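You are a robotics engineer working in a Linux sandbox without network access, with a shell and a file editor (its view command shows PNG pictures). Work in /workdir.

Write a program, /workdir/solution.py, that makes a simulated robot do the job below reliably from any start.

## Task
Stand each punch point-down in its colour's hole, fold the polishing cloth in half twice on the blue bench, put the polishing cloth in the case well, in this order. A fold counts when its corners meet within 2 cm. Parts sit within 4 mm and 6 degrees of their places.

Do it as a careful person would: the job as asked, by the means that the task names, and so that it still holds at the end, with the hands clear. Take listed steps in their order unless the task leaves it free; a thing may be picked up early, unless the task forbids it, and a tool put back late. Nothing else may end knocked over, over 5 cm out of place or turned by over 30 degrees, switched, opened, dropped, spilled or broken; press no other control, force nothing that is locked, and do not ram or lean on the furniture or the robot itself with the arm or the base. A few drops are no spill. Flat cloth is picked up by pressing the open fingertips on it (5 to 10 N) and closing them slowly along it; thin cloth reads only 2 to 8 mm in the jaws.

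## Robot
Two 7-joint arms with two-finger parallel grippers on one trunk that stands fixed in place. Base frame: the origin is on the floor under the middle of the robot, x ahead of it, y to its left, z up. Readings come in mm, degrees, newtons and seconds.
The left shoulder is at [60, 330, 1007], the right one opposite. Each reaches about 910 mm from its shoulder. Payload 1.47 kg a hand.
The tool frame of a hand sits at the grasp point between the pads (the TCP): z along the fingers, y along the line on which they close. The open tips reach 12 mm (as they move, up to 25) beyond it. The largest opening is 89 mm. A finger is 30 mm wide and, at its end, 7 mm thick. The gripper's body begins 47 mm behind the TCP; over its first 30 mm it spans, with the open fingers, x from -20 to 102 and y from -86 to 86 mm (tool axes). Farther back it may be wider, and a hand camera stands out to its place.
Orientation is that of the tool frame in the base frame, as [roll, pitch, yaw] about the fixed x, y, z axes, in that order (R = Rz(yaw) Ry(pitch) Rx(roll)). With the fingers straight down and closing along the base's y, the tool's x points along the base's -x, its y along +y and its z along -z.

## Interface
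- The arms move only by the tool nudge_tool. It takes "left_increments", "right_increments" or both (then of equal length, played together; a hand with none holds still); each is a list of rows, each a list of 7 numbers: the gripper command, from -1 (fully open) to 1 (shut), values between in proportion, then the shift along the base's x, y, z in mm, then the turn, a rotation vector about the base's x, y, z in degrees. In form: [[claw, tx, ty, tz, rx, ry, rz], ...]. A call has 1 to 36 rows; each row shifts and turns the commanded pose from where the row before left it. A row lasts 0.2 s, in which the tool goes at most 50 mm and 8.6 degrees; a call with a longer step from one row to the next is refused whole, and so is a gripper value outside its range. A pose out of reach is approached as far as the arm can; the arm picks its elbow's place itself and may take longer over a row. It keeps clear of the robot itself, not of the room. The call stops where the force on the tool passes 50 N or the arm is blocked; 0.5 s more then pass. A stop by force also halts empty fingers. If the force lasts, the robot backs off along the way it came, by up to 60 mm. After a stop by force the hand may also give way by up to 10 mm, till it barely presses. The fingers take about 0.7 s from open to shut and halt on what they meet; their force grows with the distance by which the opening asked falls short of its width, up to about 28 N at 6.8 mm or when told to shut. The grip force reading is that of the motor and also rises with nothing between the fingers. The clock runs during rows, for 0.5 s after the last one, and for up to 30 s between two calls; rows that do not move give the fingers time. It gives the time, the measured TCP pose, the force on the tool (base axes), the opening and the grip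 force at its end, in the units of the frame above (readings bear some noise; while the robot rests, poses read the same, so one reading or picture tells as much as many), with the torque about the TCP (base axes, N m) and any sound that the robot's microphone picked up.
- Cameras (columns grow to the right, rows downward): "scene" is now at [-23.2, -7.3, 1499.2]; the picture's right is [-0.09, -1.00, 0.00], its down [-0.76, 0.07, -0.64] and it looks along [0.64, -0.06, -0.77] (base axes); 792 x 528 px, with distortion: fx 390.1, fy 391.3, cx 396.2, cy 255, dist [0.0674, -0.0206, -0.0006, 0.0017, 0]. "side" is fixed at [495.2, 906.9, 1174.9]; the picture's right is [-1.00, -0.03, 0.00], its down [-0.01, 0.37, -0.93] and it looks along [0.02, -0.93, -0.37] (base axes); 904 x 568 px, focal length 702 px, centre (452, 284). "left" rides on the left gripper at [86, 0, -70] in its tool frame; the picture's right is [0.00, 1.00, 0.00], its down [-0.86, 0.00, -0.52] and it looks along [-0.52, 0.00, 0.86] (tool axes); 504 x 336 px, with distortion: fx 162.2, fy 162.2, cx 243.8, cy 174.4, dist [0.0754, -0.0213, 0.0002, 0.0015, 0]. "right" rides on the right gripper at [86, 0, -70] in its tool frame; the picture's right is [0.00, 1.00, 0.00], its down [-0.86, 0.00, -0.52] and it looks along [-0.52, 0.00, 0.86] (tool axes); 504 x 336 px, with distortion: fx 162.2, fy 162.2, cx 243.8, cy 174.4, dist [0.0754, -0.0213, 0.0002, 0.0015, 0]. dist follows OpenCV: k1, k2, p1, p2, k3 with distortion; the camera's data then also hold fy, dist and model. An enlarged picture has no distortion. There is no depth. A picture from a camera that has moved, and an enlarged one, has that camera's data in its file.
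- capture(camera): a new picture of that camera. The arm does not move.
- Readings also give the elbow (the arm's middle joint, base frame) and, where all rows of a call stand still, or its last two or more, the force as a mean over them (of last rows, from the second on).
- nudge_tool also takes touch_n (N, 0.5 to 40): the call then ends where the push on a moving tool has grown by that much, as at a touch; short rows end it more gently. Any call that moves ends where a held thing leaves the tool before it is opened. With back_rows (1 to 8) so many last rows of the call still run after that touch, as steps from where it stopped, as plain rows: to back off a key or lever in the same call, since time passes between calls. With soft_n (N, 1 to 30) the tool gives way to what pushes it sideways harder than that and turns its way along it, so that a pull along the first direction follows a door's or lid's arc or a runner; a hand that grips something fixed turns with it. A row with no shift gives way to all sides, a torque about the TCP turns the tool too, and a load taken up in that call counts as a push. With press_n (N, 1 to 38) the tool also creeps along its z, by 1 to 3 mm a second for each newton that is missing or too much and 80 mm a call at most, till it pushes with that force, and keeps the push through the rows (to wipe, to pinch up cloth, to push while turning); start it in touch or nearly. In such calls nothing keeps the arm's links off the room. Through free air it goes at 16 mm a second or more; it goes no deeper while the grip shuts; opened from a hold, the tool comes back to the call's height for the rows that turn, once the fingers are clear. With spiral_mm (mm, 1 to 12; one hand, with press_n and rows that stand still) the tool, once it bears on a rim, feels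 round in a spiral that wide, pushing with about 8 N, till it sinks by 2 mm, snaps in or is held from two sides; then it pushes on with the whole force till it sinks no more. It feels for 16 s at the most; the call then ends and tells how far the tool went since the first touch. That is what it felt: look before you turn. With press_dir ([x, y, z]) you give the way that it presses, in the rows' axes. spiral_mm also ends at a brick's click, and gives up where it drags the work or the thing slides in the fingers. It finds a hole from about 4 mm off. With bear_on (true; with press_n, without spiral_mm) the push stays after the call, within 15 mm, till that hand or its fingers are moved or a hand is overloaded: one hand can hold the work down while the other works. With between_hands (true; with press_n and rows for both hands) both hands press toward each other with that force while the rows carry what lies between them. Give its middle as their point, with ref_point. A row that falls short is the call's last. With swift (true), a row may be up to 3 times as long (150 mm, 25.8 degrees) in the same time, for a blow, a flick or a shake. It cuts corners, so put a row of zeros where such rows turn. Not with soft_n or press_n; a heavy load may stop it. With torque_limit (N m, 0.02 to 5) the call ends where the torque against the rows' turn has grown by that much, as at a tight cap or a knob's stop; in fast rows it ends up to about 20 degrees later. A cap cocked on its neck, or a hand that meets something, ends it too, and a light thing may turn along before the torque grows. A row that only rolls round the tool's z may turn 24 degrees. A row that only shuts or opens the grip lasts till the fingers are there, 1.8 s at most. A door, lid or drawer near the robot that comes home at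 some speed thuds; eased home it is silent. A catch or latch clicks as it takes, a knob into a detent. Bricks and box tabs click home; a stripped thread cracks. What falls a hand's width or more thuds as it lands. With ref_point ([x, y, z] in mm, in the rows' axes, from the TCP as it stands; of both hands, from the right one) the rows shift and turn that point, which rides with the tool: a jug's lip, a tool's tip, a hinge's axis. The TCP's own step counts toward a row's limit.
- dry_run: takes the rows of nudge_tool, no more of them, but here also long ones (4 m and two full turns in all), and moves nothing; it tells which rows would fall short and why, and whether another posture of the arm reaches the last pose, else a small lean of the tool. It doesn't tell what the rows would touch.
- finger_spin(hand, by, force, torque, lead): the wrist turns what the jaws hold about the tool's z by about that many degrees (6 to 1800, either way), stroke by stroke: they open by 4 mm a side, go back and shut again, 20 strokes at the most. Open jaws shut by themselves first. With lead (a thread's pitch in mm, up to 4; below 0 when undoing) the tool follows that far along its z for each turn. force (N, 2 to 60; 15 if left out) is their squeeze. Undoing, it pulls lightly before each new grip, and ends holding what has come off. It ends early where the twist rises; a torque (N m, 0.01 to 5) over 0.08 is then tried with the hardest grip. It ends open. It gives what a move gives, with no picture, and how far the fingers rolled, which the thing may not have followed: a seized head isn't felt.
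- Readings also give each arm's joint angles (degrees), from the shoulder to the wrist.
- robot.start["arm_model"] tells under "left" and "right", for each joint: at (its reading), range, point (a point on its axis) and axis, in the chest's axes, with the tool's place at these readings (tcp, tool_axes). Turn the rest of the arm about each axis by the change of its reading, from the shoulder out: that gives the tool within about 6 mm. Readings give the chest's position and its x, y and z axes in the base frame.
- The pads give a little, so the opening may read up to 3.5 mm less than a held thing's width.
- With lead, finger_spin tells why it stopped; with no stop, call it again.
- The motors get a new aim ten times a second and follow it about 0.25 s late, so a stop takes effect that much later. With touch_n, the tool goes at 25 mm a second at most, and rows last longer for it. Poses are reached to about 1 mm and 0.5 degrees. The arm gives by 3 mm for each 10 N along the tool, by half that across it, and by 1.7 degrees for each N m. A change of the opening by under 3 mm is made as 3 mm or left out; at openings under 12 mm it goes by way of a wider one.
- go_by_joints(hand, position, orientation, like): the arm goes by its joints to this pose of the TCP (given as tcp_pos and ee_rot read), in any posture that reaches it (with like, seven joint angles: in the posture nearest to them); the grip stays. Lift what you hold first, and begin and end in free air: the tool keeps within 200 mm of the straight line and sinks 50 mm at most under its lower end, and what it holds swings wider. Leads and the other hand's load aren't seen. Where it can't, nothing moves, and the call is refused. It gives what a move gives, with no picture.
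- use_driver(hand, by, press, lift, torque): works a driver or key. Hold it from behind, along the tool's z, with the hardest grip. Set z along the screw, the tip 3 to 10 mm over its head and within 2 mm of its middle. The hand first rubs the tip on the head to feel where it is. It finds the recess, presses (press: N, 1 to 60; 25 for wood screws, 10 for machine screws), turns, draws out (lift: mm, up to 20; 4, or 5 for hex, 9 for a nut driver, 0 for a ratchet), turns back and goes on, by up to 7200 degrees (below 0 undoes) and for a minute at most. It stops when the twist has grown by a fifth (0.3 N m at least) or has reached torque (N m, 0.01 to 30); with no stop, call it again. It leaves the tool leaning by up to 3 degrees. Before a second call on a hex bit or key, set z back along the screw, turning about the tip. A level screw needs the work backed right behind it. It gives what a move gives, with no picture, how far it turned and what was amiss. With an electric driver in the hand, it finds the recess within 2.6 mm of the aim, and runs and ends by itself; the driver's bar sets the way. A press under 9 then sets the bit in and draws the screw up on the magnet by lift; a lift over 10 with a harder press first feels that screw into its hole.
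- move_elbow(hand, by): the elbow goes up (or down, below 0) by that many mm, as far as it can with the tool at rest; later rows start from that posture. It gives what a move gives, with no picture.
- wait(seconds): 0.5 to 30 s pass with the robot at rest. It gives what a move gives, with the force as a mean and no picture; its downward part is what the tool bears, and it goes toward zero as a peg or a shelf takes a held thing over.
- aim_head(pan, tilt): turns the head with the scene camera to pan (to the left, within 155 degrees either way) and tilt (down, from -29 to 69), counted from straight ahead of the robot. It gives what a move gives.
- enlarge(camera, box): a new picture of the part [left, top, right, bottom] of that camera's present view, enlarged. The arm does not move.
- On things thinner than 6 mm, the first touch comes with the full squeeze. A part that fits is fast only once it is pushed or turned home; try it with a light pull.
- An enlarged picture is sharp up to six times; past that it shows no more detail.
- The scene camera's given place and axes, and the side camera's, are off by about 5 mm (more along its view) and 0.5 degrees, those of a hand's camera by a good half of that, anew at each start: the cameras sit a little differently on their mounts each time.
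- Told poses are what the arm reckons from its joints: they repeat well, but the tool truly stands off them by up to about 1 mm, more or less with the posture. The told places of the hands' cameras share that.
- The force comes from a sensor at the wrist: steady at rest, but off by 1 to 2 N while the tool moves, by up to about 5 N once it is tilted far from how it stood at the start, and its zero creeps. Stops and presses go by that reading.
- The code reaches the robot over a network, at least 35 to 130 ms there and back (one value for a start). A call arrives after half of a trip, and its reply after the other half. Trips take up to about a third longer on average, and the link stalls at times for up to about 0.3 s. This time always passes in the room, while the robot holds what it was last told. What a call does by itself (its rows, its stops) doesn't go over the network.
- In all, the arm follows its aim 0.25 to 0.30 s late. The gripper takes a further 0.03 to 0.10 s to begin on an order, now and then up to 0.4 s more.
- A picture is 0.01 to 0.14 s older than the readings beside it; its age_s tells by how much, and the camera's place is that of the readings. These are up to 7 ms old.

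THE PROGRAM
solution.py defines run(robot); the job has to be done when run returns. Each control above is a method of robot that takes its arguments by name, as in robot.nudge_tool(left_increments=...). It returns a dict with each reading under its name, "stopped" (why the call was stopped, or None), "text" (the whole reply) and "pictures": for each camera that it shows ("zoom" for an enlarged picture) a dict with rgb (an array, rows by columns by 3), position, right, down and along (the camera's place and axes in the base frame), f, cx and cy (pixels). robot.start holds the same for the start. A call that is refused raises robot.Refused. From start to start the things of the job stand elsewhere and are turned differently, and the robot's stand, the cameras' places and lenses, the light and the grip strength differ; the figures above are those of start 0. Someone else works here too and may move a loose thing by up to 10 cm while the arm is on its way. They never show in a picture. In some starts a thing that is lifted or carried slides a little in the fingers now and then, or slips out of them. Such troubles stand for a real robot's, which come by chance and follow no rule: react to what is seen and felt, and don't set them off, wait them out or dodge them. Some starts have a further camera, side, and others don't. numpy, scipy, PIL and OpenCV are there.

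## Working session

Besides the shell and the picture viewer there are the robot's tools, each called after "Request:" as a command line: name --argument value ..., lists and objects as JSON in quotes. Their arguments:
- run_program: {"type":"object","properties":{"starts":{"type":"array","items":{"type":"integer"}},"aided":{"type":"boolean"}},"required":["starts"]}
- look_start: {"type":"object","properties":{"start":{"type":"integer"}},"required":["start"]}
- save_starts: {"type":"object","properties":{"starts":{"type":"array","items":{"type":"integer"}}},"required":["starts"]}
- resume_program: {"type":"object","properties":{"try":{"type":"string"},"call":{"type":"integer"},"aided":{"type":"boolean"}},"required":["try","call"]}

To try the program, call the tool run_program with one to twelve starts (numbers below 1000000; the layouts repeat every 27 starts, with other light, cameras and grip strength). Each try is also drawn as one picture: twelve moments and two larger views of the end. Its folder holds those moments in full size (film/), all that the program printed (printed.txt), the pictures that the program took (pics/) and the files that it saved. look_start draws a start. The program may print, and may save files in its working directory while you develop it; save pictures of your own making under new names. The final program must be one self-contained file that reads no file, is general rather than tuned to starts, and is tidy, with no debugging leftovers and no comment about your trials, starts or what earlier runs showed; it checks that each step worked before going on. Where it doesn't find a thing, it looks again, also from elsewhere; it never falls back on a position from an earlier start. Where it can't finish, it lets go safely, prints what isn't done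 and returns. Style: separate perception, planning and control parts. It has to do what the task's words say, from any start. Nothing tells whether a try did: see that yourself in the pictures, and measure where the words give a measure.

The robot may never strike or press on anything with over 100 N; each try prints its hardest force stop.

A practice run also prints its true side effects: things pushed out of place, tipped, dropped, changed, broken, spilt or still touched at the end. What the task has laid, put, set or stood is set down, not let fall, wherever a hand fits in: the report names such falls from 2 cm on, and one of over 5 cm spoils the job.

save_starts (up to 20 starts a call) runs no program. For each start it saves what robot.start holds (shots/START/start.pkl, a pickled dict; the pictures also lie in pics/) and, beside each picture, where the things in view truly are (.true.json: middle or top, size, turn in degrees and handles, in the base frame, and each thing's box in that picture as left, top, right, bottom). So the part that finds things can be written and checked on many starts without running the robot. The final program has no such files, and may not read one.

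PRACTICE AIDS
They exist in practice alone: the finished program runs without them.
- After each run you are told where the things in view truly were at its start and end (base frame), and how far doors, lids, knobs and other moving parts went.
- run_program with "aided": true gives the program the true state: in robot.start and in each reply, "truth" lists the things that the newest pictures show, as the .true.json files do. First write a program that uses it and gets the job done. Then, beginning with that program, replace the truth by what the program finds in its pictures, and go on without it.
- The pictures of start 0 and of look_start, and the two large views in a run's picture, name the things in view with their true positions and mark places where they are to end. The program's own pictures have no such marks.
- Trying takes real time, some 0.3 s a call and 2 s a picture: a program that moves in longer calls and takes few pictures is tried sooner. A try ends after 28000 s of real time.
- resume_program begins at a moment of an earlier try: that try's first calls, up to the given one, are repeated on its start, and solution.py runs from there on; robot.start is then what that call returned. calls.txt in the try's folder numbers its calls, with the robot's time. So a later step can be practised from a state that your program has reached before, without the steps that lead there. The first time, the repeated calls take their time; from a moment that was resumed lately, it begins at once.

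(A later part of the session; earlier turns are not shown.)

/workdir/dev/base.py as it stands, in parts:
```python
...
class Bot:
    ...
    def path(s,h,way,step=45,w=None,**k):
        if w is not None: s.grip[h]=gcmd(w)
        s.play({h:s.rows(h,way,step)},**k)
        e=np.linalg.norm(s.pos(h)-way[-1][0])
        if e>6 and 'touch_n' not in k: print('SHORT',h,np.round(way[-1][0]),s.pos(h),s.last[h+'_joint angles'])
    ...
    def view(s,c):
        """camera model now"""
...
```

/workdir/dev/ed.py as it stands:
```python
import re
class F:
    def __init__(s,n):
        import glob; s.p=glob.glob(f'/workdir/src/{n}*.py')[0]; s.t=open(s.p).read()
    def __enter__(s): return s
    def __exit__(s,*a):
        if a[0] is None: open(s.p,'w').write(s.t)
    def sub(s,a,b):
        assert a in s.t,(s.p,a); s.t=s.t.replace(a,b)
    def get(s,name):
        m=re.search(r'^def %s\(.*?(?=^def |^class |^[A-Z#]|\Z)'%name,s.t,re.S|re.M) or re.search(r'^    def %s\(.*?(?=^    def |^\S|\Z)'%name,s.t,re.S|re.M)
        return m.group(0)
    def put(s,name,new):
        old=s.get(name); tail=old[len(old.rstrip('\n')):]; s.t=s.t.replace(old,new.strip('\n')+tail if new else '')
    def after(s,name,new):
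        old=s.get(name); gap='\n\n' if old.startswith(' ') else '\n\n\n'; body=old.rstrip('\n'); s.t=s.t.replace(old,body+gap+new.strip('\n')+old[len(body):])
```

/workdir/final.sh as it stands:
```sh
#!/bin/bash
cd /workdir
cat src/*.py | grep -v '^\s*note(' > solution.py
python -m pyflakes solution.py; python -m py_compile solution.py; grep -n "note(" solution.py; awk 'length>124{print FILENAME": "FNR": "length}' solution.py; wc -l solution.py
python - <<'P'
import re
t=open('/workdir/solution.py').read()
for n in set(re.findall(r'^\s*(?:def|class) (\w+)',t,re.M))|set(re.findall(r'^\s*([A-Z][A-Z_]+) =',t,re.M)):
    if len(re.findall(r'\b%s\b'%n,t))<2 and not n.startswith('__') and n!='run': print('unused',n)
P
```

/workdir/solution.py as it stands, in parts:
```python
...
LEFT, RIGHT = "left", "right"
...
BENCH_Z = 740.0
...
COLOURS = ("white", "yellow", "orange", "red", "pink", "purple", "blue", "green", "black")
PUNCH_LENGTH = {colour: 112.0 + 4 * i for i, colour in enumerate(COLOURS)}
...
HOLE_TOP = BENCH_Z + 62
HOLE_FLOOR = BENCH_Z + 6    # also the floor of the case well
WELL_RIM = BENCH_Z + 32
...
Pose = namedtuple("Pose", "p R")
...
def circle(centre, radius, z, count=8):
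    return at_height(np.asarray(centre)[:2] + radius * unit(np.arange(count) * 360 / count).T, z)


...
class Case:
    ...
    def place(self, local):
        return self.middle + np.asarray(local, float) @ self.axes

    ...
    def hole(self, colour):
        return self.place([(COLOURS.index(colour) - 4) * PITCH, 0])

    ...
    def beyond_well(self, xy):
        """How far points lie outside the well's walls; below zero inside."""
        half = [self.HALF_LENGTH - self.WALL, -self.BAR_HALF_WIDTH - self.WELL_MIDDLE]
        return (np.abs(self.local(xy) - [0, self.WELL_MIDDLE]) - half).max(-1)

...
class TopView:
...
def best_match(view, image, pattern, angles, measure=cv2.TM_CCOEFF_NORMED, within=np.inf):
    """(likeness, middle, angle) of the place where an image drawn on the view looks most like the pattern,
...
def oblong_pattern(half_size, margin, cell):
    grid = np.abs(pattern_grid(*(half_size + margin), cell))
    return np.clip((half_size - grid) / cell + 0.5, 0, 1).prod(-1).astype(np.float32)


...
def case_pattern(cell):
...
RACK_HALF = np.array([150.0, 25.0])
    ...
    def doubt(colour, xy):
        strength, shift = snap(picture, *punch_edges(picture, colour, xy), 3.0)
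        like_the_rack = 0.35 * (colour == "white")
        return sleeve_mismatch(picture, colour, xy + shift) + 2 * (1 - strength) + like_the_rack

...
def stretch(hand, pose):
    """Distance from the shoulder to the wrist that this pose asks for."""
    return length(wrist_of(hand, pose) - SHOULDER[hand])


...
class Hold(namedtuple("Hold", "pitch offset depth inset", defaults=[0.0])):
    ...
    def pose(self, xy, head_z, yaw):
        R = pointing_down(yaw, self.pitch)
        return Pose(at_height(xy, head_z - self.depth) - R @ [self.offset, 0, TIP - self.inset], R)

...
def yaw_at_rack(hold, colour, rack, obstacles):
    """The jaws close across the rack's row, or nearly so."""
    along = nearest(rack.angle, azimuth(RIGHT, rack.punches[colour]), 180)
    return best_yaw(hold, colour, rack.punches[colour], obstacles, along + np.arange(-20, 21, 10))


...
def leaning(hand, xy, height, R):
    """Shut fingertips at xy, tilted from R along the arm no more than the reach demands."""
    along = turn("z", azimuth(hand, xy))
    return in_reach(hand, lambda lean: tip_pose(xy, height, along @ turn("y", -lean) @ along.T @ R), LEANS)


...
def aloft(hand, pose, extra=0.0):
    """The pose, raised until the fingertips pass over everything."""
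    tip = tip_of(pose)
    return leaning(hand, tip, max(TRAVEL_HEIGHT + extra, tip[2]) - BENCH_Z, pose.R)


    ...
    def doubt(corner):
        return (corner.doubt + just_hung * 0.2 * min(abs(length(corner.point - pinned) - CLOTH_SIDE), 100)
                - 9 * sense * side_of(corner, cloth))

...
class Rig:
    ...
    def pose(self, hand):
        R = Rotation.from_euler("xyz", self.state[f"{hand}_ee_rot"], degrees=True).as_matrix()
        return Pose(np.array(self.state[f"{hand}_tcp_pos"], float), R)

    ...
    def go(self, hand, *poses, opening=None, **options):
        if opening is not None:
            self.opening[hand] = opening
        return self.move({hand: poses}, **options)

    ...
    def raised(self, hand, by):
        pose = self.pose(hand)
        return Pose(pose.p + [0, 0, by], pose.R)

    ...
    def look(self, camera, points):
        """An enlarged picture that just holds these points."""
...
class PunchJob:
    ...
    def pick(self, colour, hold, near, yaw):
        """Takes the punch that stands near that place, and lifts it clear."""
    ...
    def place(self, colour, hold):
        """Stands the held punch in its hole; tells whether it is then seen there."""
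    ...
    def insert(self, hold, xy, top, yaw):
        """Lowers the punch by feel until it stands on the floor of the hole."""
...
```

```bash
cd /workdir; cat > dev/lint.py <<'E'
import ast,builtins,symtable
t=open('/workdir/solution.py').read(); tree=ast.parse(t); top=symtable.symtable(t,'s','exec')
G={s.get_name() for s in top.get_symbols() if s.is_assigned() or s.is_imported() or s.is_namespace()}|set(dir(builtins))
def walk(tb):
    for s in tb.get_symbols():
        if s.is_global() and s.is_referenced() and s.get_name() not in G: print('undefined',tb.get_name(),s.get_name())
    for c in tb.get_children(): walk(c)
walk(top)
for f in ast.walk(tree):
    if isinstance(f,ast.FunctionDef):
        st={n.id for n in ast.walk(f) if isinstance(n,ast.Name) and isinstance(n.ctx,ast.Store)}|{a.arg for a in f.args.args}
        ld={n.id for n in ast.walk(f) if isinstance(n,ast.Name) and isinstance(n.ctx,ast.Load)}
        for n in st-ld-{'_','self'}: print('unused var',f.name,n)
names={n.id for n in ast.walk(tree) if isinstance(n,ast.Name) and isinstance(n.ctx,ast.Load)}
for s in top.get_symbols():
    if s.get_name() not in names and s.get_name()!='run' and (s.is_imported() or s.is_assigned()): print('unused top',s.get_name())
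attrs={n.attr for n in ast.walk(tree) if isinstance(n,ast.Attribute) and isinstance(n.ctx,ast.Load)}
for c in ast.walk(tree):
    if isinstance(c,ast.ClassDef):
        for m in c.body:
            if isinstance(m,ast.FunctionDef) and m.name not in attrs and not m.name.startswith('__'): print('unused method',c.name,m.name)
    if isinstance(c,ast.Attribute) and isinstance(c.ctx,ast.Store) and c.attr not in attrs: print('unused attr',c.attr)
E
python dev/lint.py; cat src/25_case_seen.py src/27_fallen_seen.py | grep -v '^\s*note('
```

```text
def unlike_bench(rgb):
    """0 on the blue bench, rising to 1 on grey and on warm colours."""
    r, _, b = np.moveaxis(cv2.GaussianBlur(rgb, (0, 0), 0.8), -1, 0)
    blueness = (b - r) / (b + r + 30)
    typical = np.percentile(blueness[b > 0], 80) if (b > 0).any() else 0
    return np.where(b > 0, np.clip((typical - blueness) / 0.18, 0, 1), 1).astype(np.float32)


RING_RGB = {"white": (200, 192, 186), "yellow": (205, 162, 85), "orange": (208, 112, 55), "red": (175, 55, 38),
            "pink": (200, 140, 152), "purple": (100, 70, 132), "blue": (50, 95, 158), "green": (62, 128, 62),
            "black": (50, 45, 42)}
SLEEVE_RGB = {"white": (160, 155, 147), "yellow": (130, 92, 5), "orange": (168, 68, 3), "red": (110, 8, 4),
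              "pink": (172, 102, 124), "purple": (46, 28, 68), "blue": (6, 55, 108), "green": (11, 87, 34),
              "black": (15, 14, 14)}
WOOD_RGB = (112, 74, 50)


def tint(rgb):
    """A colour as a point that shade and glare move little: its hue, and a share of its brightness."""
    hue, saturation, value = cv2.cvtColor(np.float32([[rgb]]) + 4, cv2.COLOR_RGB2HSV)[0, 0]
    return np.r_[1.5 * unit(hue) * np.clip((saturation - 0.15) / 0.35, 0, 1), 0.4 * np.log(value)]


def ring_mismatch(picture, colour, xy):
    """How unlike that colour's ring the picture is round a hole at xy."""
    seen = picture.sample(circle(xy, np.mean(Case.RING), HOLE_TOP, 24)[None])
    return length(tint(np.median(seen[0], 0)) - tint(RING_RGB[colour]))


def shows_ring(picture, colour, xy):
    """Whether the ring at xy is more like that colour's than like any other."""
    return colour == min(COLOURS, key=lambda other: ring_mismatch(picture, other, xy))


def case_pattern(cell):
    grid = pattern_grid(Case.HALF_LENGTH, Case.BAR_HALF_WIDTH - 2, cell / 3)
    pattern = np.full(grid.shape[:2] + (3,), WOOD_RGB, np.float32)
    for colour in COLOURS:
        radius = np.linalg.norm(grid - Case([0, 0], 0).hole(colour), axis=-1)
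        pattern[radius < Case.RING[1]] = RING_RGB[colour]
        pattern[radius < Case.RING[0]] = (25, 15, 10)
    return cv2.resize(pattern, None, fx=1 / 3, fy=1 / 3, interpolation=cv2.INTER_AREA)


def rim_edges(xy, radii):
    """Points on circles round a hole, with the short normals across which to compare."""
    outward = circle([0, 0], 1, 0, 40)
    points = [at_height(xy, HOLE_TOP) + radius * outward for radius in radii]
    return np.concatenate(points), 0.7 * np.concatenate([outward] * len(radii))


def fit_edges(picture, points, normals, middle, angle, reach):
    """(strength, middle, angle) that lay the edges of a thing, given in its own frame, on those in the picture."""
    def placed(middle, angle):
        R = turn("z", angle)
        return points @ R.T + at_height(middle, 0), normals @ R.T

    guesses = [(*snap(picture, *(a[::3] for a in placed(middle, angle + off)), reach), angle + off)
               for off in np.arange(-2, 2.1, 0.5)]
    _, shift, angle = max(guesses, key=lambda guess: guess[0])
    start = np.array([*(middle + shift), 2 * angle])
    fit = optimize.minimize(lambda p: -edge_strength(picture, *(a[None] for a in placed(p[:2], p[2] / 2)))[0],
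                            start, method="Nelder-Mead", options=dict(
                                initial_simplex=start + np.vstack([np.zeros(3), 0.5 * np.eye(3)]), xatol=0.05))
    return -fit.fun, fit.x[:2], fit.x[2] / 2


def row_edges(radii):
    """The rims of a row of nine holes, in the row's own frame."""
    rims = [rim_edges([k * PITCH, 0], radii) for k in range(-4, 5)]
    return [np.concatenate(part) for part in zip(*rims)]


def is_wood(rgb):
    r, g, b = np.moveaxis(rgb, -1, 0)
    return (r > 1.22 * b + 2) & (r > 1.14 * g) & (b > 0.42 * g)


def spot_case(picture, around, half):
    """The case, roughly, from afar: a wooden oblong with the rings along one of its sides.
    Glare and cloth can hide some of the wood, so the oblong is also tried crosswise."""
    view = TopView(picture, around, half + 170, WELL_RIM, cell=5.0)
    size = np.array([Case.HALF_LENGTH, (Case.BAR_HALF_WIDTH - Case.WELL_FRONT) / 2])
    pattern = oblong_pattern(size, 35, view.cell)
    solid = np.float32(0.6 * is_wood(cv2.blur(view.rgb, (2, 2))) + 0.4 * unlike_bench(view.rgb) * view.rgb.any(-1))
    best = best_match(view, solid, pattern, np.arange(0, 180, 3), cv2.TM_CCOEFF)
    if best[0] < 0.3 * pattern.size * pattern.var():
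        return None
    crosswise = best_match(view, solid, pattern, best[2] + np.arange(60, 121, 3), cv2.TM_CCOEFF)
    sides = [Case(centre + (size[1] - Case.BAR_HALF_WIDTH) * unit(own + 90), own)
             for _, centre, angle in (best, crosswise) for own in (angle, angle + 180)]
    return max((match_rings(picture, side, 39, 6) for side in sides), key=lambda match: match[0])[1]


def match_rings(picture, guess, reach, swing):
    """(likeness, case) for the row of rings, within that reach and angle of the guess."""
    view = TopView(picture, guess.middle, Case.HALF_LENGTH + reach, HOLE_TOP, cell=3.0)
    likeness, *place = best_match(view, view.rgb, case_pattern(view.cell), guess.angle + np.arange(-swing, swing + 1, 2),
                                  within=reach)
    return likeness, Case(*place)


def find_case(picture, guess, reach):
    """The case, exactly, from a close look at its rings; None unless it lies near the guess.
    The rings' edges place the row, and their colours tell which hole is which."""
    def mismatch(case):
        return np.mean([ring_mismatch(picture, colour, case.hole(colour)) for colour in COLOURS])

    rough = match_rings(picture, guess, reach, 2 * int(reach / 8))[1]
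    strength, middle, angle = fit_edges(picture, *row_edges(Case.RING), rough.middle, rough.angle, 6.0)
    case = min((Case(middle + k * PITCH * unit(angle), angle) for k in range(-2, 3)), key=mismatch)
    return case if strength > 0.45 and mismatch(case) < 0.8 else None


def ring_contrast(picture, colour, places):
    """0 to 1 for each place: how plainly the wood gives way to that colour at both edges of a ring round it."""
    own = np.sqrt(np.add(RING_RGB[colour], 12.0)) - np.sqrt(np.add(WOOD_RGB, 12.0))

    def shade(radius):
        seen = picture.sample(at_height(places, HOLE_TOP)[:, None] + circle([0, 0], radius, 0, 40))
        return np.sqrt(seen + 12) @ own / (own @ own)

    steps = [shade(radius + side) - shade(radius - side) for radius, side in zip(Case.RING, (0.8, -0.8))]
    return np.clip(2 * np.array(steps), 0, 1).mean((0, 2))


def find_hole(picture, colour, near, reach):
    """The middle of that colour's ring, if it lies within reach of `near`."""
    places = near + pattern_grid(reach, reach, 0.5).reshape(-1, 2)
    contrast = ring_contrast(picture, colour, places)
    rough = places[np.argmax(contrast)]
    return rough + snap(picture, *rim_edges(rough, Case.RING), 0)[1] if contrast.max() > 0.45 else None


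def mount_error(sightings):
    """How a hand's camera sits off its told place, from pictures of the rings taken in different poses.
    `sightings` pairs each picture with the case as found in it."""
    rings = [(picture, colour, at_height(xy, HOLE_TOP)) for picture, case in sightings for colour in COLOURS
             if (xy := find_hole(picture, colour, case.hole(colour), 2.0)) is not None]

    def misfit(p):
        true = Case(p[6:8], p[8])
        off = [picture.meet(seen, picture.shifted(p[:6]))[:2] - true.hole(colour) for picture, colour, seen in rings]
        return np.r_[np.ravel(off) / 0.8, p[:3] / 2.0, p[3:6] / 0.3]

    last = sightings[-1][1]
    fit = optimize.least_squares(misfit, [*np.zeros(6), *last.middle, last.angle], loss="soft_l1")
    return fit.x[:6], Case(fit.x[6:8], fit.x[8])


Rack = namedtuple("Rack", "middle angle punches")
RACK_HALF = np.array([150.0, 25.0])
RACK_HOLE_RADIUS = 7.8


def locate_rack(picture, around, half):
    """(middle, angle) of the rack: the one long, narrow thing on the bench."""
    view = TopView(picture, around, half + 170, HOLE_TOP, 4.0)
    solid = cv2.morphologyEx(unlike_bench(view.rgb), cv2.MORPH_CLOSE, np.ones((5, 5)))
    narrow = cv2.morphologyEx(solid, cv2.MORPH_TOPHAT, cv2.getStructuringElement(cv2.MORPH_ELLIPSE, (29, 29)))
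    narrow[np.linalg.norm(view.xy - around, axis=-1) > half + 150] = 0
    fit, middle, angle = best_match(view, narrow, oblong_pattern(RACK_HALF, 16, view.cell), np.arange(-90, 90, 3), cv2.TM_CCOEFF)
    if fit < 0.3 * 300 * 50 / view.cell ** 2 / 2:
        return None
    view = TopView(picture, middle, 200, HOLE_TOP, 1.0)
    return best_match(view, unlike_bench(view.rgb), oblong_pattern(RACK_HALF, 16, view.cell),
                      angle + np.arange(-6, 6.1, 0.5), cv2.TM_CCOEFF)[1:]


def sleeve_mismatch(picture, colour, xy):
    """How unlike that colour's sleeve the picture is where the sleeve of a punch standing at xy would be."""
    heights = head_height(colour) - np.linspace(SLEEVE[0] + 6, SLEEVE[1] - 4, 12)
    toward = PUNCH_RADIUS * unit(bearing(picture.position[:2] - xy) + np.array([-25, 0, 25])).T
    seen = picture.sample(at_height(np.tile(xy + toward[:, None], (1, 12, 1)), heights))
    return length(tint(np.median(seen.reshape(-1, 3), 0)) - tint(SLEEVE_RGB[colour]))


def punches_in_holes(picture, colours, holes):
    """{colour: name} for those of the punches that stand in one of the holes, given as {name: xy}."""
    def doubt(colour, xy):
        strength, shift = snap(picture, *punch_edges(picture, colour, xy), 3.0)
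        like_the_rack = 0.35 * (colour == "white")
        return sleeve_mismatch(picture, colour, xy + shift) + 2 * (1 - strength) + like_the_rack

    doubts = np.array([[doubt(colour, xy) for xy in holes.values()] for colour in colours]).reshape(len(colours), len(holes))
    pairs = zip(*optimize.linear_sum_assignment(np.minimum(doubts, 1.72)))
    return {colours[i]: list(holes)[k] for i, k in pairs if doubts[i, k] < 1.72}


def find_rack(picture, around, half):
    """(middle, angle) of the rack, exactly, from a close look at its holes; or None."""
    located = locate_rack(picture, around, half)
    if located is None:
        return None
    strength, middle, angle = fit_edges(picture, *row_edges([RACK_HOLE_RADIUS]), *located, 13.0)
    return (middle, angle) if strength > 0.3 else None


def punch_edges(picture, colour, xy):
    """The edges that the camera sees on a standing punch: its sides, its head and the sleeve's ends."""
    top, facing = head_height(colour), bearing(picture.position[:2] - xy)
    points, normals = [], []
    for side in (-1, 1):
        outward = np.r_[unit(facing + side * 86), 0]
        for drop in np.linspace(2, SLEEVE[1], 24):
            points.append(at_height(xy, top - drop) + (PUNCH_RADIUS + 0.1) * outward)
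            normals.append(0.5 * outward)
    for outward in circle([0, 0], 1, 0, 32):
        points.append(at_height(xy, top) + HEAD_RADIUS * outward)
        normals.append(0.5 * outward)
    for drop, angle in product(SLEEVE, np.linspace(-65, 65, 12)):
        outward = np.r_[unit(facing + angle), 0]
        points.append(at_height(xy, top - drop) + PUNCH_RADIUS * outward)
        normals.append(0.5 * outward)
    return np.array(points), np.array(normals)


def find_punch(picture, colour, near, reach):
    """Where that colour's punch stands upright and fully down, if within reach of `near`."""
    strength, shift = snap(picture, *punch_edges(picture, colour, near), reach)
    return near + shift if strength > 0.5 and sleeve_mismatch(picture, colour, near + shift) < 1.6 else None


Fallen = namedtuple("Fallen", "head axis")      # the axis points from the head to the point


def fallen_from(fit):
    """Punches from rows of: the middle of the sleeve, the bearing of the axis and its rise."""
    heading, rise = np.radians(fit[..., 3]), np.radians(fit[..., 4])
    axis = np.stack([np.cos(heading) * np.cos(rise), np.sin(heading) * np.cos(rise), np.sin(rise)], -1)
    return Fallen(fit[..., :3] - np.mean(SLEEVE) * axis, axis)


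def unlike_sleeve(rgb, colour):
    """How far colours are from that sleeve's, in any light and under some glare."""
    sleeve = np.array(SLEEVE_RGB[colour], float)
    grey, own = rgb.min(-1), sleeve - sleeve.min()
    chroma = rgb - grey[..., None]
    gain = np.clip(chroma @ own / (own @ own), 0.7, 1.6)
    off_grey = grey - np.clip(grey, 0.6 * sleeve.min() - 5, 1.3 * sleeve.min() + 75)
    return (np.linalg.norm(chroma - gain[..., None] * own, axis=-1) + np.abs(off_grey)) / 50


def punch_outline(colour):
    """Rows of (along, across) and the outward (along, across) for the edges of a punch seen from its side."""
    end, pin = PUNCH_LENGTH[colour], PIN_RADIUS[colour]
    stations = [(s, PUNCH_RADIUS) for s in np.linspace(6, end - 40, 10)] + [(end - 16, pin), (end - 5, pin)]
    edges = [(s, side * radius, 0, side) for s, radius in stations for side in (-1, 1)]
    return np.array(edges + [(s, across, 1, 0) for s in (0, *SLEEVE) for across in (-3, 0, 3)] + [(end, 0, 1, 0)])


def fallen_likeness(picture, colour, fits, blur):
    """0 to 1 for each row of fits: how well the picture bears out that punch lying so."""
    head, axis = fallen_from(fits)
    across = np.cross(axis, head - picture.position)
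    axes = np.stack([axis, across / np.linalg.norm(across, axis=-1, keepdims=True)], 1)
    edges = punch_outline(colour)
    sleeve = np.array(list(product(np.linspace(SLEEVE[0] + 4, SLEEVE[1] - 4, 4), (-3, 3))))
    off_colour = unlike_sleeve(picture.sample(head[:, None] + sleeve @ axes), colour).mean(-1)
    sunk = BENCH_Z - np.minimum(head[:, 2], head[:, 2] + PUNCH_LENGTH[colour] * axis[:, 2])
    return (edge_strength(picture, head[:, None] + edges[:, :2] @ axes, blur * edges[:, 2:] @ axes)
            - np.maximum(off_colour - 0.35, 0) - np.maximum(sunk, 0) / 50)


def refine_fallen(pictures, colour, fit, spread, blur):
    """(likeness, fit): the best of ever narrower draws round the fit, with the sleeve kept near its ray.
    Of three pictures, the worst counts little, as a wall may hide the punch in it."""
    draw, ray = np.random.default_rng(0), fit[:3] - pictures[0].position
    steps = np.diag(np.array(spread, float))
    steps[2, :3] = spread[2] * ray / ray[2]
    fits = fit + draw.normal(size=(6000, 5)) @ steps
    for shrink in 0.7 ** np.arange(1, 11):
        each = np.sort([fallen_likeness(picture, colour, fits, 0.8 + blur * shrink) for picture in pictures], 0)
        likeness = np.average(np.maximum(each, 0), 0, [0.3, 1, 1][-len(pictures):])
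        best = fits[np.argsort(-likeness)[:20]]
        fits = np.repeat(best, 50, 0) + shrink * draw.normal(size=(1000, 5)) @ steps
    return float(likeness.max()), best[0]


def spot_fallen(picture, colour, around, half, edge):
    """Fits of the things that look most like that punch lying flat, in a picture from above."""
    view = TopView(picture, around, half, HOLE_FLOOR + PUNCH_RADIUS, cell=3.0)
    unseen = (view.rgb.max(-1) == 0) | (view.xy[..., 0] < edge)
    unlike = cv2.blur(unlike_sleeve(view.rgb, colour) + unseen, (2, 2)).ravel()
    spots = at_height(view.xy.reshape(-1, 2)[np.argsort(unlike)[:3000]], HOLE_FLOOR + PUNCH_RADIUS)
    fits = np.array([np.c_[spots, np.tile([heading, 0], (len(spots), 1))] for heading in range(0, 360, 6)])
    likeness = np.array([fallen_likeness(picture, colour, part, 2.5) for part in fits])
    found = []
    for _ in range(3):
        best = fits.reshape(-1, 5)[np.argmax(likeness)]
        likeness[:, np.linalg.norm(spots - best[:3], axis=1) < 50] = -1
        found.append(refine_fallen([picture], colour, best, [3, 3, 8, 3, 8], 3))
    return [fit for like, fit in sorted(found, key=lambda pair: -pair[0]) if like > 0.55]


def find_fallen(pictures, colour, fit):
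    """The punch as it lies or leans, from close pictures of the place where it was spotted; or None."""
    level = np.r_[fit[:2], HOLE_FLOOR + PUNCH_RADIUS, fit[3], 0]
    tries = [refine_fallen(pictures, colour, start + [0, 0, 0, flip, 0], spread, 4)
             for start, spread in ((fit, [4, 4, 22, 8, 15]), (level, [8, 8, 5, 6, 2])) for flip in (0, 180)]
    likeness, fit = max(tries, key=lambda pair: pair[0])
    at_rest = -50 < fit[4] < 35 and BENCH_Z < fit[2] < HOLE_TOP + 25
    return fallen_from(fit) if likeness > 0.62 and at_rest else None
```

```bash
cd /workdir; cat src/52_plan_punch.py src/53_plan_rescue.py src/68_rescue.py | grep -v '^\s*note('; sed -n '/def locate_fallen/,/def view_cloth/p' src/62_bench.py; awk 'length>120{print FNR": "$0}' solution.py
```

```text
FINGER_ROOM = 19.0          # opening with which the fingers pass along a punch
CARRY_HEIGHT = HOLE_TOP + 16


class Hold(namedtuple("Hold", "pitch offset depth inset", defaults=[0.0])):
    """How a punch sits between the pads: `depth` below its head, its axis passes `offset` from their
    middle and `inset` from their end; it hangs upright while the fingers lean by `pitch`."""

    def pose(self, xy, head_z, yaw):
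        R = pointing_down(yaw, self.pitch)
        return Pose(at_height(xy, head_z - self.depth) - R @ [self.offset, 0, TIP - self.inset], R)

    def axis(self, pose):
        return (pose.p + pose.R @ [self.offset, 0, TIP - self.inset])[:2]


def best_yaw(hold, colour, xy, obstacles, yaws):
    """(clearance, yaw) for working at a hole with this hold; no yaw if it is out of reach."""
    raised = CARRY_HEIGHT + PUNCH_LENGTH[colour]
    choices = [(min(clearance(hold.pose(xy, head_height(colour), yaw), FINGER_ROOM, obstacles), 7.0)
                - 0.004 * abs(wrap(yaw - azimuth(RIGHT, xy))), yaw)
               for yaw in yaws if reachable(RIGHT, hold.pose(xy, raised, yaw))]
    return max(choices, default=(-np.inf, None))


def yaw_at_rack(hold, colour, rack, obstacles):
    """The jaws close across the rack's row, or nearly so."""
    along = nearest(rack.angle, azimuth(RIGHT, rack.punches[colour]), 180)
    return best_yaw(hold, colour, rack.punches[colour], obstacles, along + np.arange(-20, 21, 10))


def yaw_at_case(hold, colour, case, obstacles):
    return best_yaw(hold, colour, case.hole(colour), obstacles, case.angle + np.arange(0, 360, 7.5))


def plan_hold(colour, rack, case, obstacles):
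    """The deepest and most upright hold that reaches both holes and clears the other punches."""
    best_value, best = -np.inf, None
    for pitch in range(0, 56, 5):
        for offset, depth in product((0, -6, -11), (34, 28, 23, 19, 16)):
            hold = Hold(pitch, offset, depth)
            merit = 0.12 * depth + 0.06 * offset - 0.03 * pitch
            if merit + 5 <= best_value or offset + depth * np.sin(np.radians(pitch)) > 16:
                continue
            free = min(yaw_at_rack(hold, colour, rack, obstacles)[0], yaw_at_case(hold, colour, case, obstacles)[0], 5)
            if free + merit > best_value:
                best_value, best = free + merit, hold
    return best


def carry_route(start, goal, rows, standing):
    """Waypoints that take a hanging punch round the standing ones. `rows` holds (middle, angle) of
    the rack's and the case's row of holes."""
    nodes = [start, goal]
    for end, (middle, angle) in zip((start, goal), rows):
        nodes += [end + side * 45 * unit(angle + 90) for side in (-1, 1)]
        nodes += [middle + along * unit(angle) + across * unit(angle + 90)
                  for along, across in product((-170, 170), (-45, 45))]
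    farthest = max(length(end - SHOULDER[RIGHT][:2]) for end in (start, goal)) + 20
    nodes = np.array([node for node in nodes if length(node - SHOULDER[RIGHT][:2]) < farthest])
    cost = np.zeros((len(nodes),) * 2)
    for i, k in combinations(range(len(nodes)), 2):
        line = np.linspace(nodes[i], nodes[k], 80)
        gap = min((np.linalg.norm(line - xy, axis=1).min() for xy in standing), default=np.inf)
        cost[i, k] = length(nodes[i] - nodes[k]) + 20 + 200 * max(0, 29 - gap)
    previous = dijkstra(cost, directed=False, indices=1, return_predecessors=True)[1]
    route = [previous[0]]
    while route[-1] != 1:
        route.append(previous[route[-1]])
    return nodes[route]


def spot_for_look(hold, hole, yaw, standing):
    """Where the punch is to hang while the camera looks at its hole. A steeply leaning hand would hide
    the ring, so it draws back if no other punch is in the way."""
    line = np.linspace(hole, hole - 50 * unit(yaw), 10)
    free = all(np.linalg.norm(line - xy, axis=1).min() > 27 for xy in standing)
    return line[-1] if hold.pitch > 27 and free else hole


def side_views(case):
    """Poses of the right hand whose camera sees the case's row of holes from a side, clear of the fingers."""
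    poses = []
    for side, (yaw, pitch) in product((-90, 90), ((0, -10), (180, 45))):
        R = pointing_down(case.angle + side + yaw, pitch)
        camera = at_height(case.middle + 150 * unit(case.angle + side), HOLE_TOP + 285)
        pose = drawn_in(RIGHT, Pose(camera - R @ CAMERA_IN_TOOL, R))
        along, across = np.abs(case.local(pose.p + R @ CAMERA_IN_TOOL))
        if along < 130 and across > 110 and reachable(RIGHT, pose):
            poses.append((along + abs(wrap(yaw_of(R) - azimuth(RIGHT, pose.p))), pose))
    return [pose for _, pose in sorted(poses, key=lambda choice: choice[0])]


SIDE_OPENING = 21.0         # with which the fingers come down beside a fallen punch
RAKE_OPENING = 16.0
SWING_HEIGHT = BENCH_Z + 320    # a punch held at this height can be turned any way


def ground(points, case, rack):
    """The height of whatever lies under these points: bench, case or rack."""
    rack_local = (points[..., :2] - rack.middle) @ np.array([unit(rack.angle), unit(rack.angle + 90)]).T
    in_case, behind_well = case.beyond_case(points) < 0, case.local(points)[..., 1] > -Case.BAR_HALF_WIDTH
    return np.select([(abs(rack_local) < RACK_HALF).all(-1) | in_case & behind_well, case.beyond_well(points) < 0, in_case],
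                     [HOLE_TOP, HOLE_FLOOR, WELL_RIM], BENCH_Z)


def solid_points(around, case, rack, standing):
    """Points in the walls and the standing punches near a place."""
    grid = around[:2] + pattern_grid(220, 220, 4.0).reshape(-1, 2)
    height = ground(grid, case, rack)
    return np.concatenate([at_height(grid[height >= z], z) for z in (HOLE_FLOOR + 8, WELL_RIM, HOLE_TOP)]
                          + [punch_points(standing)])


def laid_flat(colour, punch, case, rack):
    """The punch, levelled, if it rests on nothing but the bench or the well's floor; else None."""
    line = punch.head + np.linspace(6, PUNCH_LENGTH[colour] - 6, 60)[:, None] * punch.axis
    floor = ground(line, case, rack)
    if np.ptp(floor) > 0 or abs(punch.axis[2]) > 0.13 or abs(line[12, 2] - floor[0] - PUNCH_RADIUS) > 9:
        return None
    return Fallen(at_height(punch.head, floor[0] + PUNCH_RADIUS), at_height(unit(bearing(punch.axis)), 0))


def side_grips(hand, colour, punch, case, rack, standing, shapes):
    """Poses that take a fallen punch across its shank, best first. Each shape gives the distance from
    the head, the camera's turn from the head's side, and the hand's pitch and roll."""
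    obstacles, grips = solid_points(punch.head, case, rack, standing), []
    for along, flip, pitch, roll in shapes:
        spot, R = punch.head + along * punch.axis, pointing_down(bearing(-punch.axis) + flip, pitch, roll)
        spare = tip_height(tip_pose(spot, spot[2] - ground(spot, case, rack), R), SIDE_OPENING)
        beyond, slant = min(6.0, (spare - 0.5) / -R[2, 2]), abs(R[:, 2] @ punch.axis)
        bite = beyond + 11 * slant
        pose = Pose(spot + (beyond - TIP) * R[:, 2], R)
        if bite > 3 and slant < 0.7 and reachable(hand, pose, 12):
            free = room(hand, [backed(pose, by) for by in (0, 20, 50)], SIDE_OPENING, obstacles)
            if free > 1:
                grips.append((min(free, 8) + min(bite, 5) - 0.08 * abs(along - 0.42 * PUNCH_LENGTH[colour])
                              - 0.08 * abs(roll) - 3 * slant, pose))
    return [pose for _, pose in sorted(grips, key=lambda grip: -grip[0])]


def any_grip_shapes(colour):
    return product(np.linspace(12, PUNCH_LENGTH[colour] - 20, 6), (0, 180), (-24, -12, 0, 15, 30, 42), (0, -8, 8, -25, 25))


HEAD_GRIP_SHAPES = list(product((20, 28), [0], (-22, -15, -8), [0]))


def hold_of(pose, punch):
    """How the punch sits in jaws that have shut on it at this pose."""
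    head, axis = (punch.head - pose.p) @ pose.R, punch.axis @ pose.R
    return Hold(bearing([axis[2], -axis[0]]), head[0], 0, TIP - head[2])


def plan_rake(hand, colour, punch, case, rack, standing):
    """(pose, way out) for a punch that lies too near a wall to be gripped, or None. The fingers slant so
    that one tip comes down between the two; the way out leads off from the wall."""
    obstacles, rakes = solid_points(punch.head, case, rack, standing), []
    for along, flip, pitch, roll in product(np.linspace(15, PUNCH_LENGTH[colour] - 45, 5), (0, 180), (-12, 0, 12, 25), (-22, 22)):
        spot, yaw = punch.head + along * punch.axis, bearing(punch.axis) + flip
        pose = with_tips_at(tip_pose(spot, 0, pointing_down(yaw, pitch, roll)), RAKE_OPENING,
                            max(spot[2] - PUNCH_RADIUS, ground(spot, case, rack)) - BENCH_Z)
        out = at_height(-50 * np.sign(roll) * unit(yaw + 90), 0)
        way = [backed(pose, 50), pose, Pose(pose.p + out, pose.R)]
        if all(reachable(hand, pose, 12) for pose in way):
            free = room(hand, [Pose(pose.p + 0.08 * out, pose.R) for pose in way], RAKE_OPENING, obstacles)
            rakes.append((min(free, 6) - 0.02 * abs(along - 50) - 0.03 * abs(pitch), free, pose, out))
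    return max((rake for rake in rakes if rake[1] > 1), key=lambda rake: rake[0], default=[None] * 4)[2:]


def rack_stands(hold, colour, case, rack, standing):
    """(hole, yaw, height of the head) at which a punch held from the side can be let go in the rack, best first."""
    stands = []
    for hole in row_holes(rack.middle, rack.angle):
        if all(length(hole - xy) > 10 for xy in standing.values()):
            obstacles = solid_points(hole, case, rack, standing)
            for swivel, short in product(range(-75, 76, 15), (6, 18, 30)):
                yaw, top = azimuth(RIGHT, hole) + swivel, head_height(colour) + short
                way = [hold.pose(hole, height, yaw) for height in (top, top + 30, SWING_HEIGHT)]
                free = room(RIGHT, way + [backed(way[0], 40)], SIDE_OPENING, obstacles)
                if free > 5:
                    stands.append((min(free, 12) - 0.2 * short - 0.02 * abs(stretch(RIGHT, way[0]) - 470), hole, yaw, top))
    return [stand[1:] for stand in sorted(stands, key=lambda stand: -stand[0])]


def plan_lay_down(hand, hold, case, rack, standing, edge):
    """The pose that lays the held punch flat in an open place that suits the right hand, or None."""
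    grid = np.array(list(product(np.arange(edge + 150, 800, 30), np.arange(rack.middle[1] - 170, 500, 30))))
    around = grid[:, None] + np.concatenate([circle([0, 0], radius, 0, 24)[:, :2] for radius in (0, 40, 80, 120)])
    grid = grid[ground(around, case, rack).max(1) == BENCH_Z]
    pitch = wrap(hold.pitch + 90, 180)
    for spot in grid[np.argsort(np.abs(np.linalg.norm(grid - SHOULDER[RIGHT][:2], axis=1) - 470))]:
        for swivel in (70, -70):
            yaw = azimuth(RIGHT, spot) + swivel + (180 if hold.pitch < 0 else 0)
            pose = with_tips_at(tip_pose(spot, 0, pointing_down(yaw, pitch)), 12, 0)
            if reachable(hand, pose, 40) and clearance(pose, 30, solid_points(spot, case, rack, standing)) > 25:
                return pose
    return None


class Rescue:
    """Picks up a punch that has fallen and stands it in the rack again."""

    def __init__(self, rig, bench):
        self.rig, self.bench = rig, bench

    def do(self, colour, near):
        rig, bench = self.rig, self.bench
        for _ in range(8):
            punch = bench.locate_fallen(colour, near)
            flat = laid_flat(colour, punch, bench.case, bench.rack)
            plan = flat and self.plan_stand(colour, flat)
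            if not plan:
                near = self.fetch(colour, flat or punch)
            elif self.stand(colour, flat, *plan):
                return
            else:
                near = tip_of(rig.pose(RIGHT))
        raise Failed(f"the {colour} punch has fallen and could not be stood up")

    def grips(self, hand, colour, punch, shapes):
        bench = self.bench
        return side_grips(hand, colour, punch, bench.case, bench.rack, bench.standing(), shapes)

    def plan_stand(self, colour, punch):
        """(grip, hole, yaw, height) for taking it by the head and turning it upright, if the arm can."""
        bench = self.bench
        for grip in self.grips(RIGHT, colour, punch, HEAD_GRIP_SHAPES)[:3]:
            hold = hold_of(grip, punch)
            for hole, yaw, top in rack_stands(hold, colour, bench.case, bench.rack, bench.standing())[:12]:
                if self.rig.can_go(RIGHT, aloft(RIGHT, grip), grip, aloft(RIGHT, grip),
                                   hold.pose(hole, SWING_HEIGHT, yaw), hold.pose(hole, top, yaw)):
                    return grip, hole, yaw, top
        return None

    def lower(self, hand, pose, opening):
        """Brings the fingers down to the pose by feel; tells whether they got there."""
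        rig = self.rig
        self.bench.give_way(hand)
        if self.bench.travel(hand, backed(pose, 50), opening):
            rig.go(hand, backed(pose, -1), touch_n=5)
        return rig.arrived(hand, pose, 4)

    def take(self, hand, grip, punch):
        """Comes down round the punch, shuts the jaws and lifts; returns the hold, or None."""
        rig = self.rig
        if self.lower(hand, grip, SIDE_OPENING):
            rig.jaws([hand], 0)
        hold = hold_of(rig.pose(hand), punch)
        rig.go(hand, backed(rig.pose(hand), 30), aloft(hand, grip), step=25)
        return hold if rig.holds_punch(hand) else None

    def rake(self, hand, pose, out):
        """Draws the punch away from a wall."""
        rig = self.rig
        self.lower(hand, pose, RAKE_OPENING)
        if rig.arrived(hand, pose, 8):
            rig.jaws([hand], 0)
            rig.go(hand, Pose(rig.pose(hand).p + out, pose.R), touch_n=10)
            rig.jaws([hand], RAKE_OPENING, RAKE_OPENING)
        rig.go(hand, backed(rig.pose(hand), 50))

    def lay_down(self, hand, hold):
        """Lays the held punch flat in the open; returns where."""
        rig, bench = self.rig, self.bench
        pose = plan_lay_down(hand, hold, bench.case, bench.rack, bench.standing(), bench.edge)
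        if pose is None:
            raise Failed("there is no room to lay a fallen punch down")
        bench.travel(hand, Pose(pose.p + [0, 0, 20], pose.R))
        if rig.holds_punch(hand):
            rig.go(hand, pose, touch_n=4)
            rig.jaws([hand], 16, 16, 30)
        where = tip_of(rig.pose(hand))
        rig.go(hand, rig.raised(hand, 40))
        return where

    def fetch(self, colour, punch):
        """Moves the punch to where it is easier to get at; returns about where it then lies."""
        rig, bench = self.rig, self.bench
        for hand in (RIGHT, LEFT):
            for grip in self.grips(hand, colour, punch, any_grip_shapes(colour))[:1]:
                hold = self.take(hand, grip, punch)
                return tip_of(grip) if hold is None else self.lay_down(hand, hold)
        for hand in (RIGHT, LEFT):
            pose, out = plan_rake(hand, colour, punch, bench.case, bench.rack, bench.standing())
            if pose is not None:
                self.rake(hand, pose, out)
                return tip_of(rig.pose(hand))
        raise Failed(f"the {colour} punch has fallen where no hand can get at it")

    def stand(self, colour, punch, grip, hole, yaw, top):
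        """Turns the punch upright and feels for the hole with its point; tells whether it went in."""
        rig = self.rig
        hold = self.take(RIGHT, grip, punch)
        if hold is None:
            return False
        level = HOLE_TOP + PUNCH_LENGTH[colour]
        rig.go(RIGHT, hold.pose(hole, SWING_HEIGHT, yaw), hold.pose(hole, level + 12, yaw), step=30)
        for off in (0, 3, -3, 6, -6, 9, -9, 12, -12):
            if not rig.holds_punch(RIGHT):
                return False
            xy = hole + off * unit(yaw)
            rig.go(RIGHT, hold.pose(xy, level + 8, yaw))
            rig.go(RIGHT, hold.pose(xy, top, yaw), touch_n=5)
            short = rig.pose(RIGHT).p[2] - hold.pose(xy, top, yaw).p[2]
            if level - top - short > 15:
                rig.jaws([RIGHT], SIDE_OPENING, SIDE_OPENING)
                rig.go(RIGHT, backed(rig.pose(RIGHT), 40), backed(rig.raised(RIGHT, 80), 40))
                return True
            rig.go(RIGHT, hold.pose(xy, level + 8, yaw))
        rig.go(RIGHT, hold.pose(hole, SWING_HEIGHT, yaw))
        self.lay_down(RIGHT, hold)
        return False
    def locate_fallen(self, colour, near):
        """Looks for a fallen punch near a place, and then ever farther off."""
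        grid = pattern_grid(130, 650, 260).reshape(-1, 2) + [[(self.edge + 900) / 2, 0]]
        places = [np.asarray(near)[:2]] + sorted((xy + [dx, 0] for xy in grid for dx in (-130, 130)),
                                                 key=lambda xy: length(xy - near[:2]))
        for place in places:
            hand = RIGHT if place[1] < 150 else LEFT
            self.give_way(hand)
            for fit in spot_fallen(self.look_from_above(hand, place, 240, 420), colour, place, 300, self.edge):
                middle = fit[:2] + 30 * unit(fit[3])
                punch = find_fallen([self.look_from_above(hand, middle, 100, 320, aside * unit(fit[3] + 60))
                                     for aside in (0, 85, -85)], colour, fit)
                if punch is not None:
                    return punch
        raise Failed(f"the {colour} punch has fallen and is nowhere to be seen")

    def locate_edge(self):
        y = self.case.left_end + 300
        guess = find_bench_edge(self.rig.capture("scene"), [350, y - 300], 220)
        for x in ([] if guess is None else [guess + 20]) + [300, 450]:
            self.edge = find_bench_edge(self.look_from_above(LEFT, [x + 60, y], 170, yaw=0), [x, y], 100)
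            if self.edge is not None:
                return
        raise Failed("the bench's edge is nowhere to be seen")

    def view_cloth(self, around, radius=250.0):
264:     offsets = np.indices(count + 1 - np.array(pattern.shape[:2])) - (count - np.array(pattern.shape[:2]))[:, None, None] / 2
400:     likeness, *place = best_match(view, view.rgb, case_pattern(view.cell), guess.angle + np.arange(-swing, swing + 1, 2),
464:     fit, middle, angle = best_match(view, narrow, oblong_pattern(RACK_HALF, 16, view.cell), np.arange(-90, 90, 3), cv2.TM_CCOEFF)
487:     doubts = np.array([[doubt(colour, xy) for xy in holes.values()] for colour in colours]).reshape(len(colours), len(holes))
926:     return np.select([(abs(rack_local) < RACK_HALF).all(-1) | in_case & behind_well, case.beyond_well(points) < 0, in_case],
966:     return product(np.linspace(12, PUNCH_LENGTH[colour] - 20, 6), (0, 180), (-24, -12, 0, 15, 30, 42), (0, -8, 8, -25, 25))
982:     for along, flip, pitch, roll in product(np.linspace(15, PUNCH_LENGTH[colour] - 45, 5), (0, 180), (-12, 0, 12, 25), (-22, 22)):
1005:                     stands.append((min(free, 12) - 0.2 * short - 0.02 * abs(stretch(RIGHT, way[0]) - 470), hole, yaw, top))
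1218:     stations = [(20, 38, 38), (52, 80, 20), (120, 112, 0), (0.72 * span, 98, -8), (0.93 * span, 50, -10), (span, 14, -10)]
1495:         picture = self.rig.look(hand, np.concatenate([circle(case.hole(COLOURS[end]), 30, HOLE_TOP) for end in (0, -1)]))
1791:             rig.go(hand, rig.raised(hand, above.p[2] - rig.pose(hand).p[2]), above, Pose(above.p - [0, 0, 130], above.R))
1807:         return self.pick(colour, hold, row.punches[colour], yaw_at_rack(hold, colour, row, others)[1]) and self.place(colour, hold)
2044:         rig.play({hand: [[share * opening, *(opening / 4 * rise[hand]), 0, 0, 0] for share in (0.5, 1)] for hand in hands})
2262:                 rig.go(hand, aloft(hand, rig.pose(hand), 150), *[leaning(hand, spot, height, R) for height in (335, 25)], step=35)
```

```bash
cd /workdir; python - <<'E'
import sys; sys.path.insert(0,'dev')
from ed import F
with F('20') as f:
    f.sub('''    offsets = np.indices(count + 1 - np.array(pattern.shape[:2])) - (count - np.array(pattern.shape[:2]))[:, None, None] / 2
''','''    spare = count - np.array(pattern.shape[:2])
    offsets = np.indices(spare + 1) - spare[:, None, None] / 2
''')
with F('25') as f:
    f.sub('''    likeness, *place = best_match(view, view.rgb, case_pattern(view.cell), guess.angle + np.arange(-swing, swing + 1, 2),
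                                  within=reach)
''','''    angles = guess.angle + np.arange(-swing, swing + 1, 2)
    likeness, *place = best_match(view, view.rgb, case_pattern(view.cell), angles, within=reach)
''')
    f.sub('''    fit, middle, angle = best_match(view, narrow, oblong_pattern(RACK_HALF, 16, view.cell), np.arange(-90, 90, 3), cv2.TM_CCOEFF)
    if fit < 0.3 * 300 * 50 / view.cell ** 2 / 2:
''','''    fit, middle, angle = best_match(view, narrow, oblong_pattern(RACK_HALF, 16, view.cell),
                                    np.arange(-90, 90, 3), cv2.TM_CCOEFF)
    if fit < 0.6 * RACK_HALF.prod() / view.cell ** 2:
''')
    f.sub('''    doubts = np.array([[doubt(colour, xy) for xy in holes.values()] for colour in colours]).reshape(len(colours), len(holes))
''','''    doubts = np.reshape([doubt(colour, xy) for colour in colours for xy in holes.values()], (len(colours), len(holes)))
''')
with F('53') as f:
    f.sub('''    return np.select([(abs(rack_local) < RACK_HALF).all(-1) | in_case & behind_well, case.beyond_well(points) < 0, in_case],
                     [HOLE_TOP, HOLE_FLOOR, WELL_RIM], BENCH_Z)
''','''    in_rack, in_well = (abs(rack_local) < RACK_HALF).all(-1), case.beyond_well(points) < 0
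    return np.select([in_rack | in_case & behind_well, in_well, in_case], [HOLE_TOP, HOLE_FLOOR, WELL_RIM], BENCH_Z)
''')
    f.sub('''(0, 180), (-24, -12, 0, 15, 30, 42), (0, -8, 8, -25, 25))''','''(0, 180),
                   (-24, -12, 0, 15, 30, 42), (0, -8, 8, -25, 25))''')
    f.sub('''    for along, flip, pitch, roll in product(np.linspace(15, PUNCH_LENGTH[colour] - 45, 5), (0, 180), (-12, 0, 12, 25), (-22, 22)):
''','''    shapes = product(np.linspace(15, PUNCH_LENGTH[colour] - 45, 5), (0, 180), (-12, 0, 12, 25), (-22, 22))
    for along, flip, pitch, roll in shapes:
''')
    f.sub('''                    stands.append((min(free, 12) - 0.2 * short - 0.02 * abs(stretch(RIGHT, way[0]) - 470), hole, yaw, top))
''','''                    merit = min(free, 12) - 0.2 * short - 0.02 * abs(stretch(RIGHT, way[0]) - 470)
                    stands.append((merit, hole, yaw, top))
''')
with F('54') as f:
    f.sub('''(120, 112, 0), (0.72 * span''','''(120, 112, 0),
                (0.72 * span''')
with F('62') as f:
    f.sub('''        picture = self.rig.look(hand, np.concatenate([circle(case.hole(COLOURS[end]), 30, HOLE_TOP) for end in (0, -1)]))
''','''        ends = [circle(case.hole(COLOURS[end]), 30, HOLE_TOP) for end in (0, -1)]
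        picture = self.rig.look(hand, np.concatenate(ends))
''')
with F('70') as f:
    f.sub('''            rig.go(hand, rig.raised(hand, above.p[2] - rig.pose(hand).p[2]), above, Pose(above.p - [0, 0, 130], above.R))
''','''            level = rig.raised(hand, above.p[2] - rig.pose(hand).p[2])
            rig.go(hand, level, above, Pose(above.p - [0, 0, 130], above.R))
''')
    f.sub('''        return self.pick(colour, hold, row.punches[colour], yaw_at_rack(hold, colour, row, others)[1]) and self.place(colour, hold)
''','''        yaw = yaw_at_rack(hold, colour, row, others)[1]
        return self.pick(colour, hold, row.punches[colour], yaw) and self.place(colour, hold)
''')
with F('72') as f:
    f.sub('''for share in (0.5, 1)] for hand in hands})''','''for share in (0.5, 1)]
                  for hand in hands})''')
with F('74') as f:
    f.sub('''                rig.go(hand, aloft(hand, rig.pose(hand), 150), *[leaning(hand, spot, height, R) for height in (335, 25)], step=35)
''','''                down = [leaning(hand, spot, height, R) for height in (335, 25)]
                rig.go(hand, aloft(hand, rig.pose(hand), 150), *down, step=35)
''')
E
python -c "print(0.3*300*50/2, 0.6*150*25)"; ./final.sh 2>&1 | grep -v pyflakes; python dev/lint.py; grep -n -B3 -A3 "^class Bench\|^def run\|^class PunchJob" solution.py | head -40; sed -n '/def lay(/,/return False/p;/def stow/,/def fetch/p' solution.py; cp -r src src_089
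```

```text
2250.0 2250.0
2297 solution.py
1429-WORK_AREA = np.array([620.0, -120.0])
1430-
1431-
1432:class Bench:
1433-    """What is known about the things on the bench, and the looks that keep it up to date."""
1434-
1435-    def __init__(self, rig):
--
1742-        return False
1743-
1744-
1745:class PunchJob:
1746-    """Moves the punches from the rack into their holes, longest first, with the right hand."""
1747-
1748-    APPROACH_OPENING = 30.0
--
2274-                self.hands.release([hand])
2275-
2276-
2277:def run(robot):
2278-    rig = Rig(robot)
2279-    bench = Bench(rig)
2280-    punches, cloth = PunchJob(rig, bench), ClothJob(rig, bench)
    def lay(self, hand, way):
        """Takes hanging cloth along the way, from a posture in which the arm gets through it; tells whether it did."""
        rig = self.rig
        detours = [[], upright_turn(hand, rig.pose(hand), way[0])]
        detour = next((poses for poses in detours if rig.can_go(hand, *poses, *way)), None)
        if detour is not None:
            rig.go(hand, *detour, way[0], step=30)
        for attempt in range(2):
            if attempt or not rig.arrived(hand, way[0]):
                rig.rest(hand, way[0])
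            if not self.holds(hand):
                break
            for part, step in ((way[:1], 25), (way[1:3], 25), (way[3:], 18)):
                rig.go(hand, *part, step=step)
            if rig.arrived(hand, way[-1]):
                return True
            rig.go(hand, aloft(hand, rig.pose(hand), 105), step=30)
        return False
    def stow(self):
        """Takes the square by its last crease and lays it in the well; tells whether it lies there as it should.
        A pleat that has drawn the layers apart is evened out by laying it once more."""
        rig, bench, hands = self.rig, self.bench, self.hands
        bench.locate_case(LEFT)
        lays = plan_lays(bench.case, bench.edge)
        hand, way = lays[self.mislaid % len(lays)]
        depth = bench.cloth.box().size[0]
        if hand == RIGHT:
            self.offer(bench.case.left_end + 130, depth)
        square = self.offer(EDGE_LANE[hand], depth)
        grip = grip_spot(square, bench.edge)
        bench.give_way(hand)
        approach = scoop_way(hand, grip, square.angle, 8)
        if not (bench.travel(hand, approach[0][1]) and hands.scoop(hand, approach, 9.5 + self.leeway)):
            self.take_back(hand)
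            return False
        rig.go(hand, *lift_way(hand, grip, square.angle, 290), step=30)
        laid = hands.lay(hand, way)
        if laid and is_humped(rig.capture(hand), bench.case, way[2].p):
            rig.go(hand, *take_up_way(hand, way), step=25)
            laid = hands.lay(hand, way)
        if laid:
            hands.release([hand])
        elif hands.holds(hand):
            self.mislaid += 1
            self.let_go()
        return self.is_stowed(hand)

    def is_stowed(self, hand):
        """Whether the cloth lies folded in the well. If not, it is brought back to the bench and found there."""
        bench = self.bench
        for attempt in range(4):
            cloth = bench.view_well(hand)
            if cloth is None:
                break
            if attempt == 0 and is_folded(cloth, 2, 0.943, 19) and bench.case.beyond_well(cloth.points).max() < 4:
                return True
            self.fetch(cloth)
        bench.give_way(LEFT)
        bench.locate_cloth()
        return False

    def fetch(self, cloth):
```

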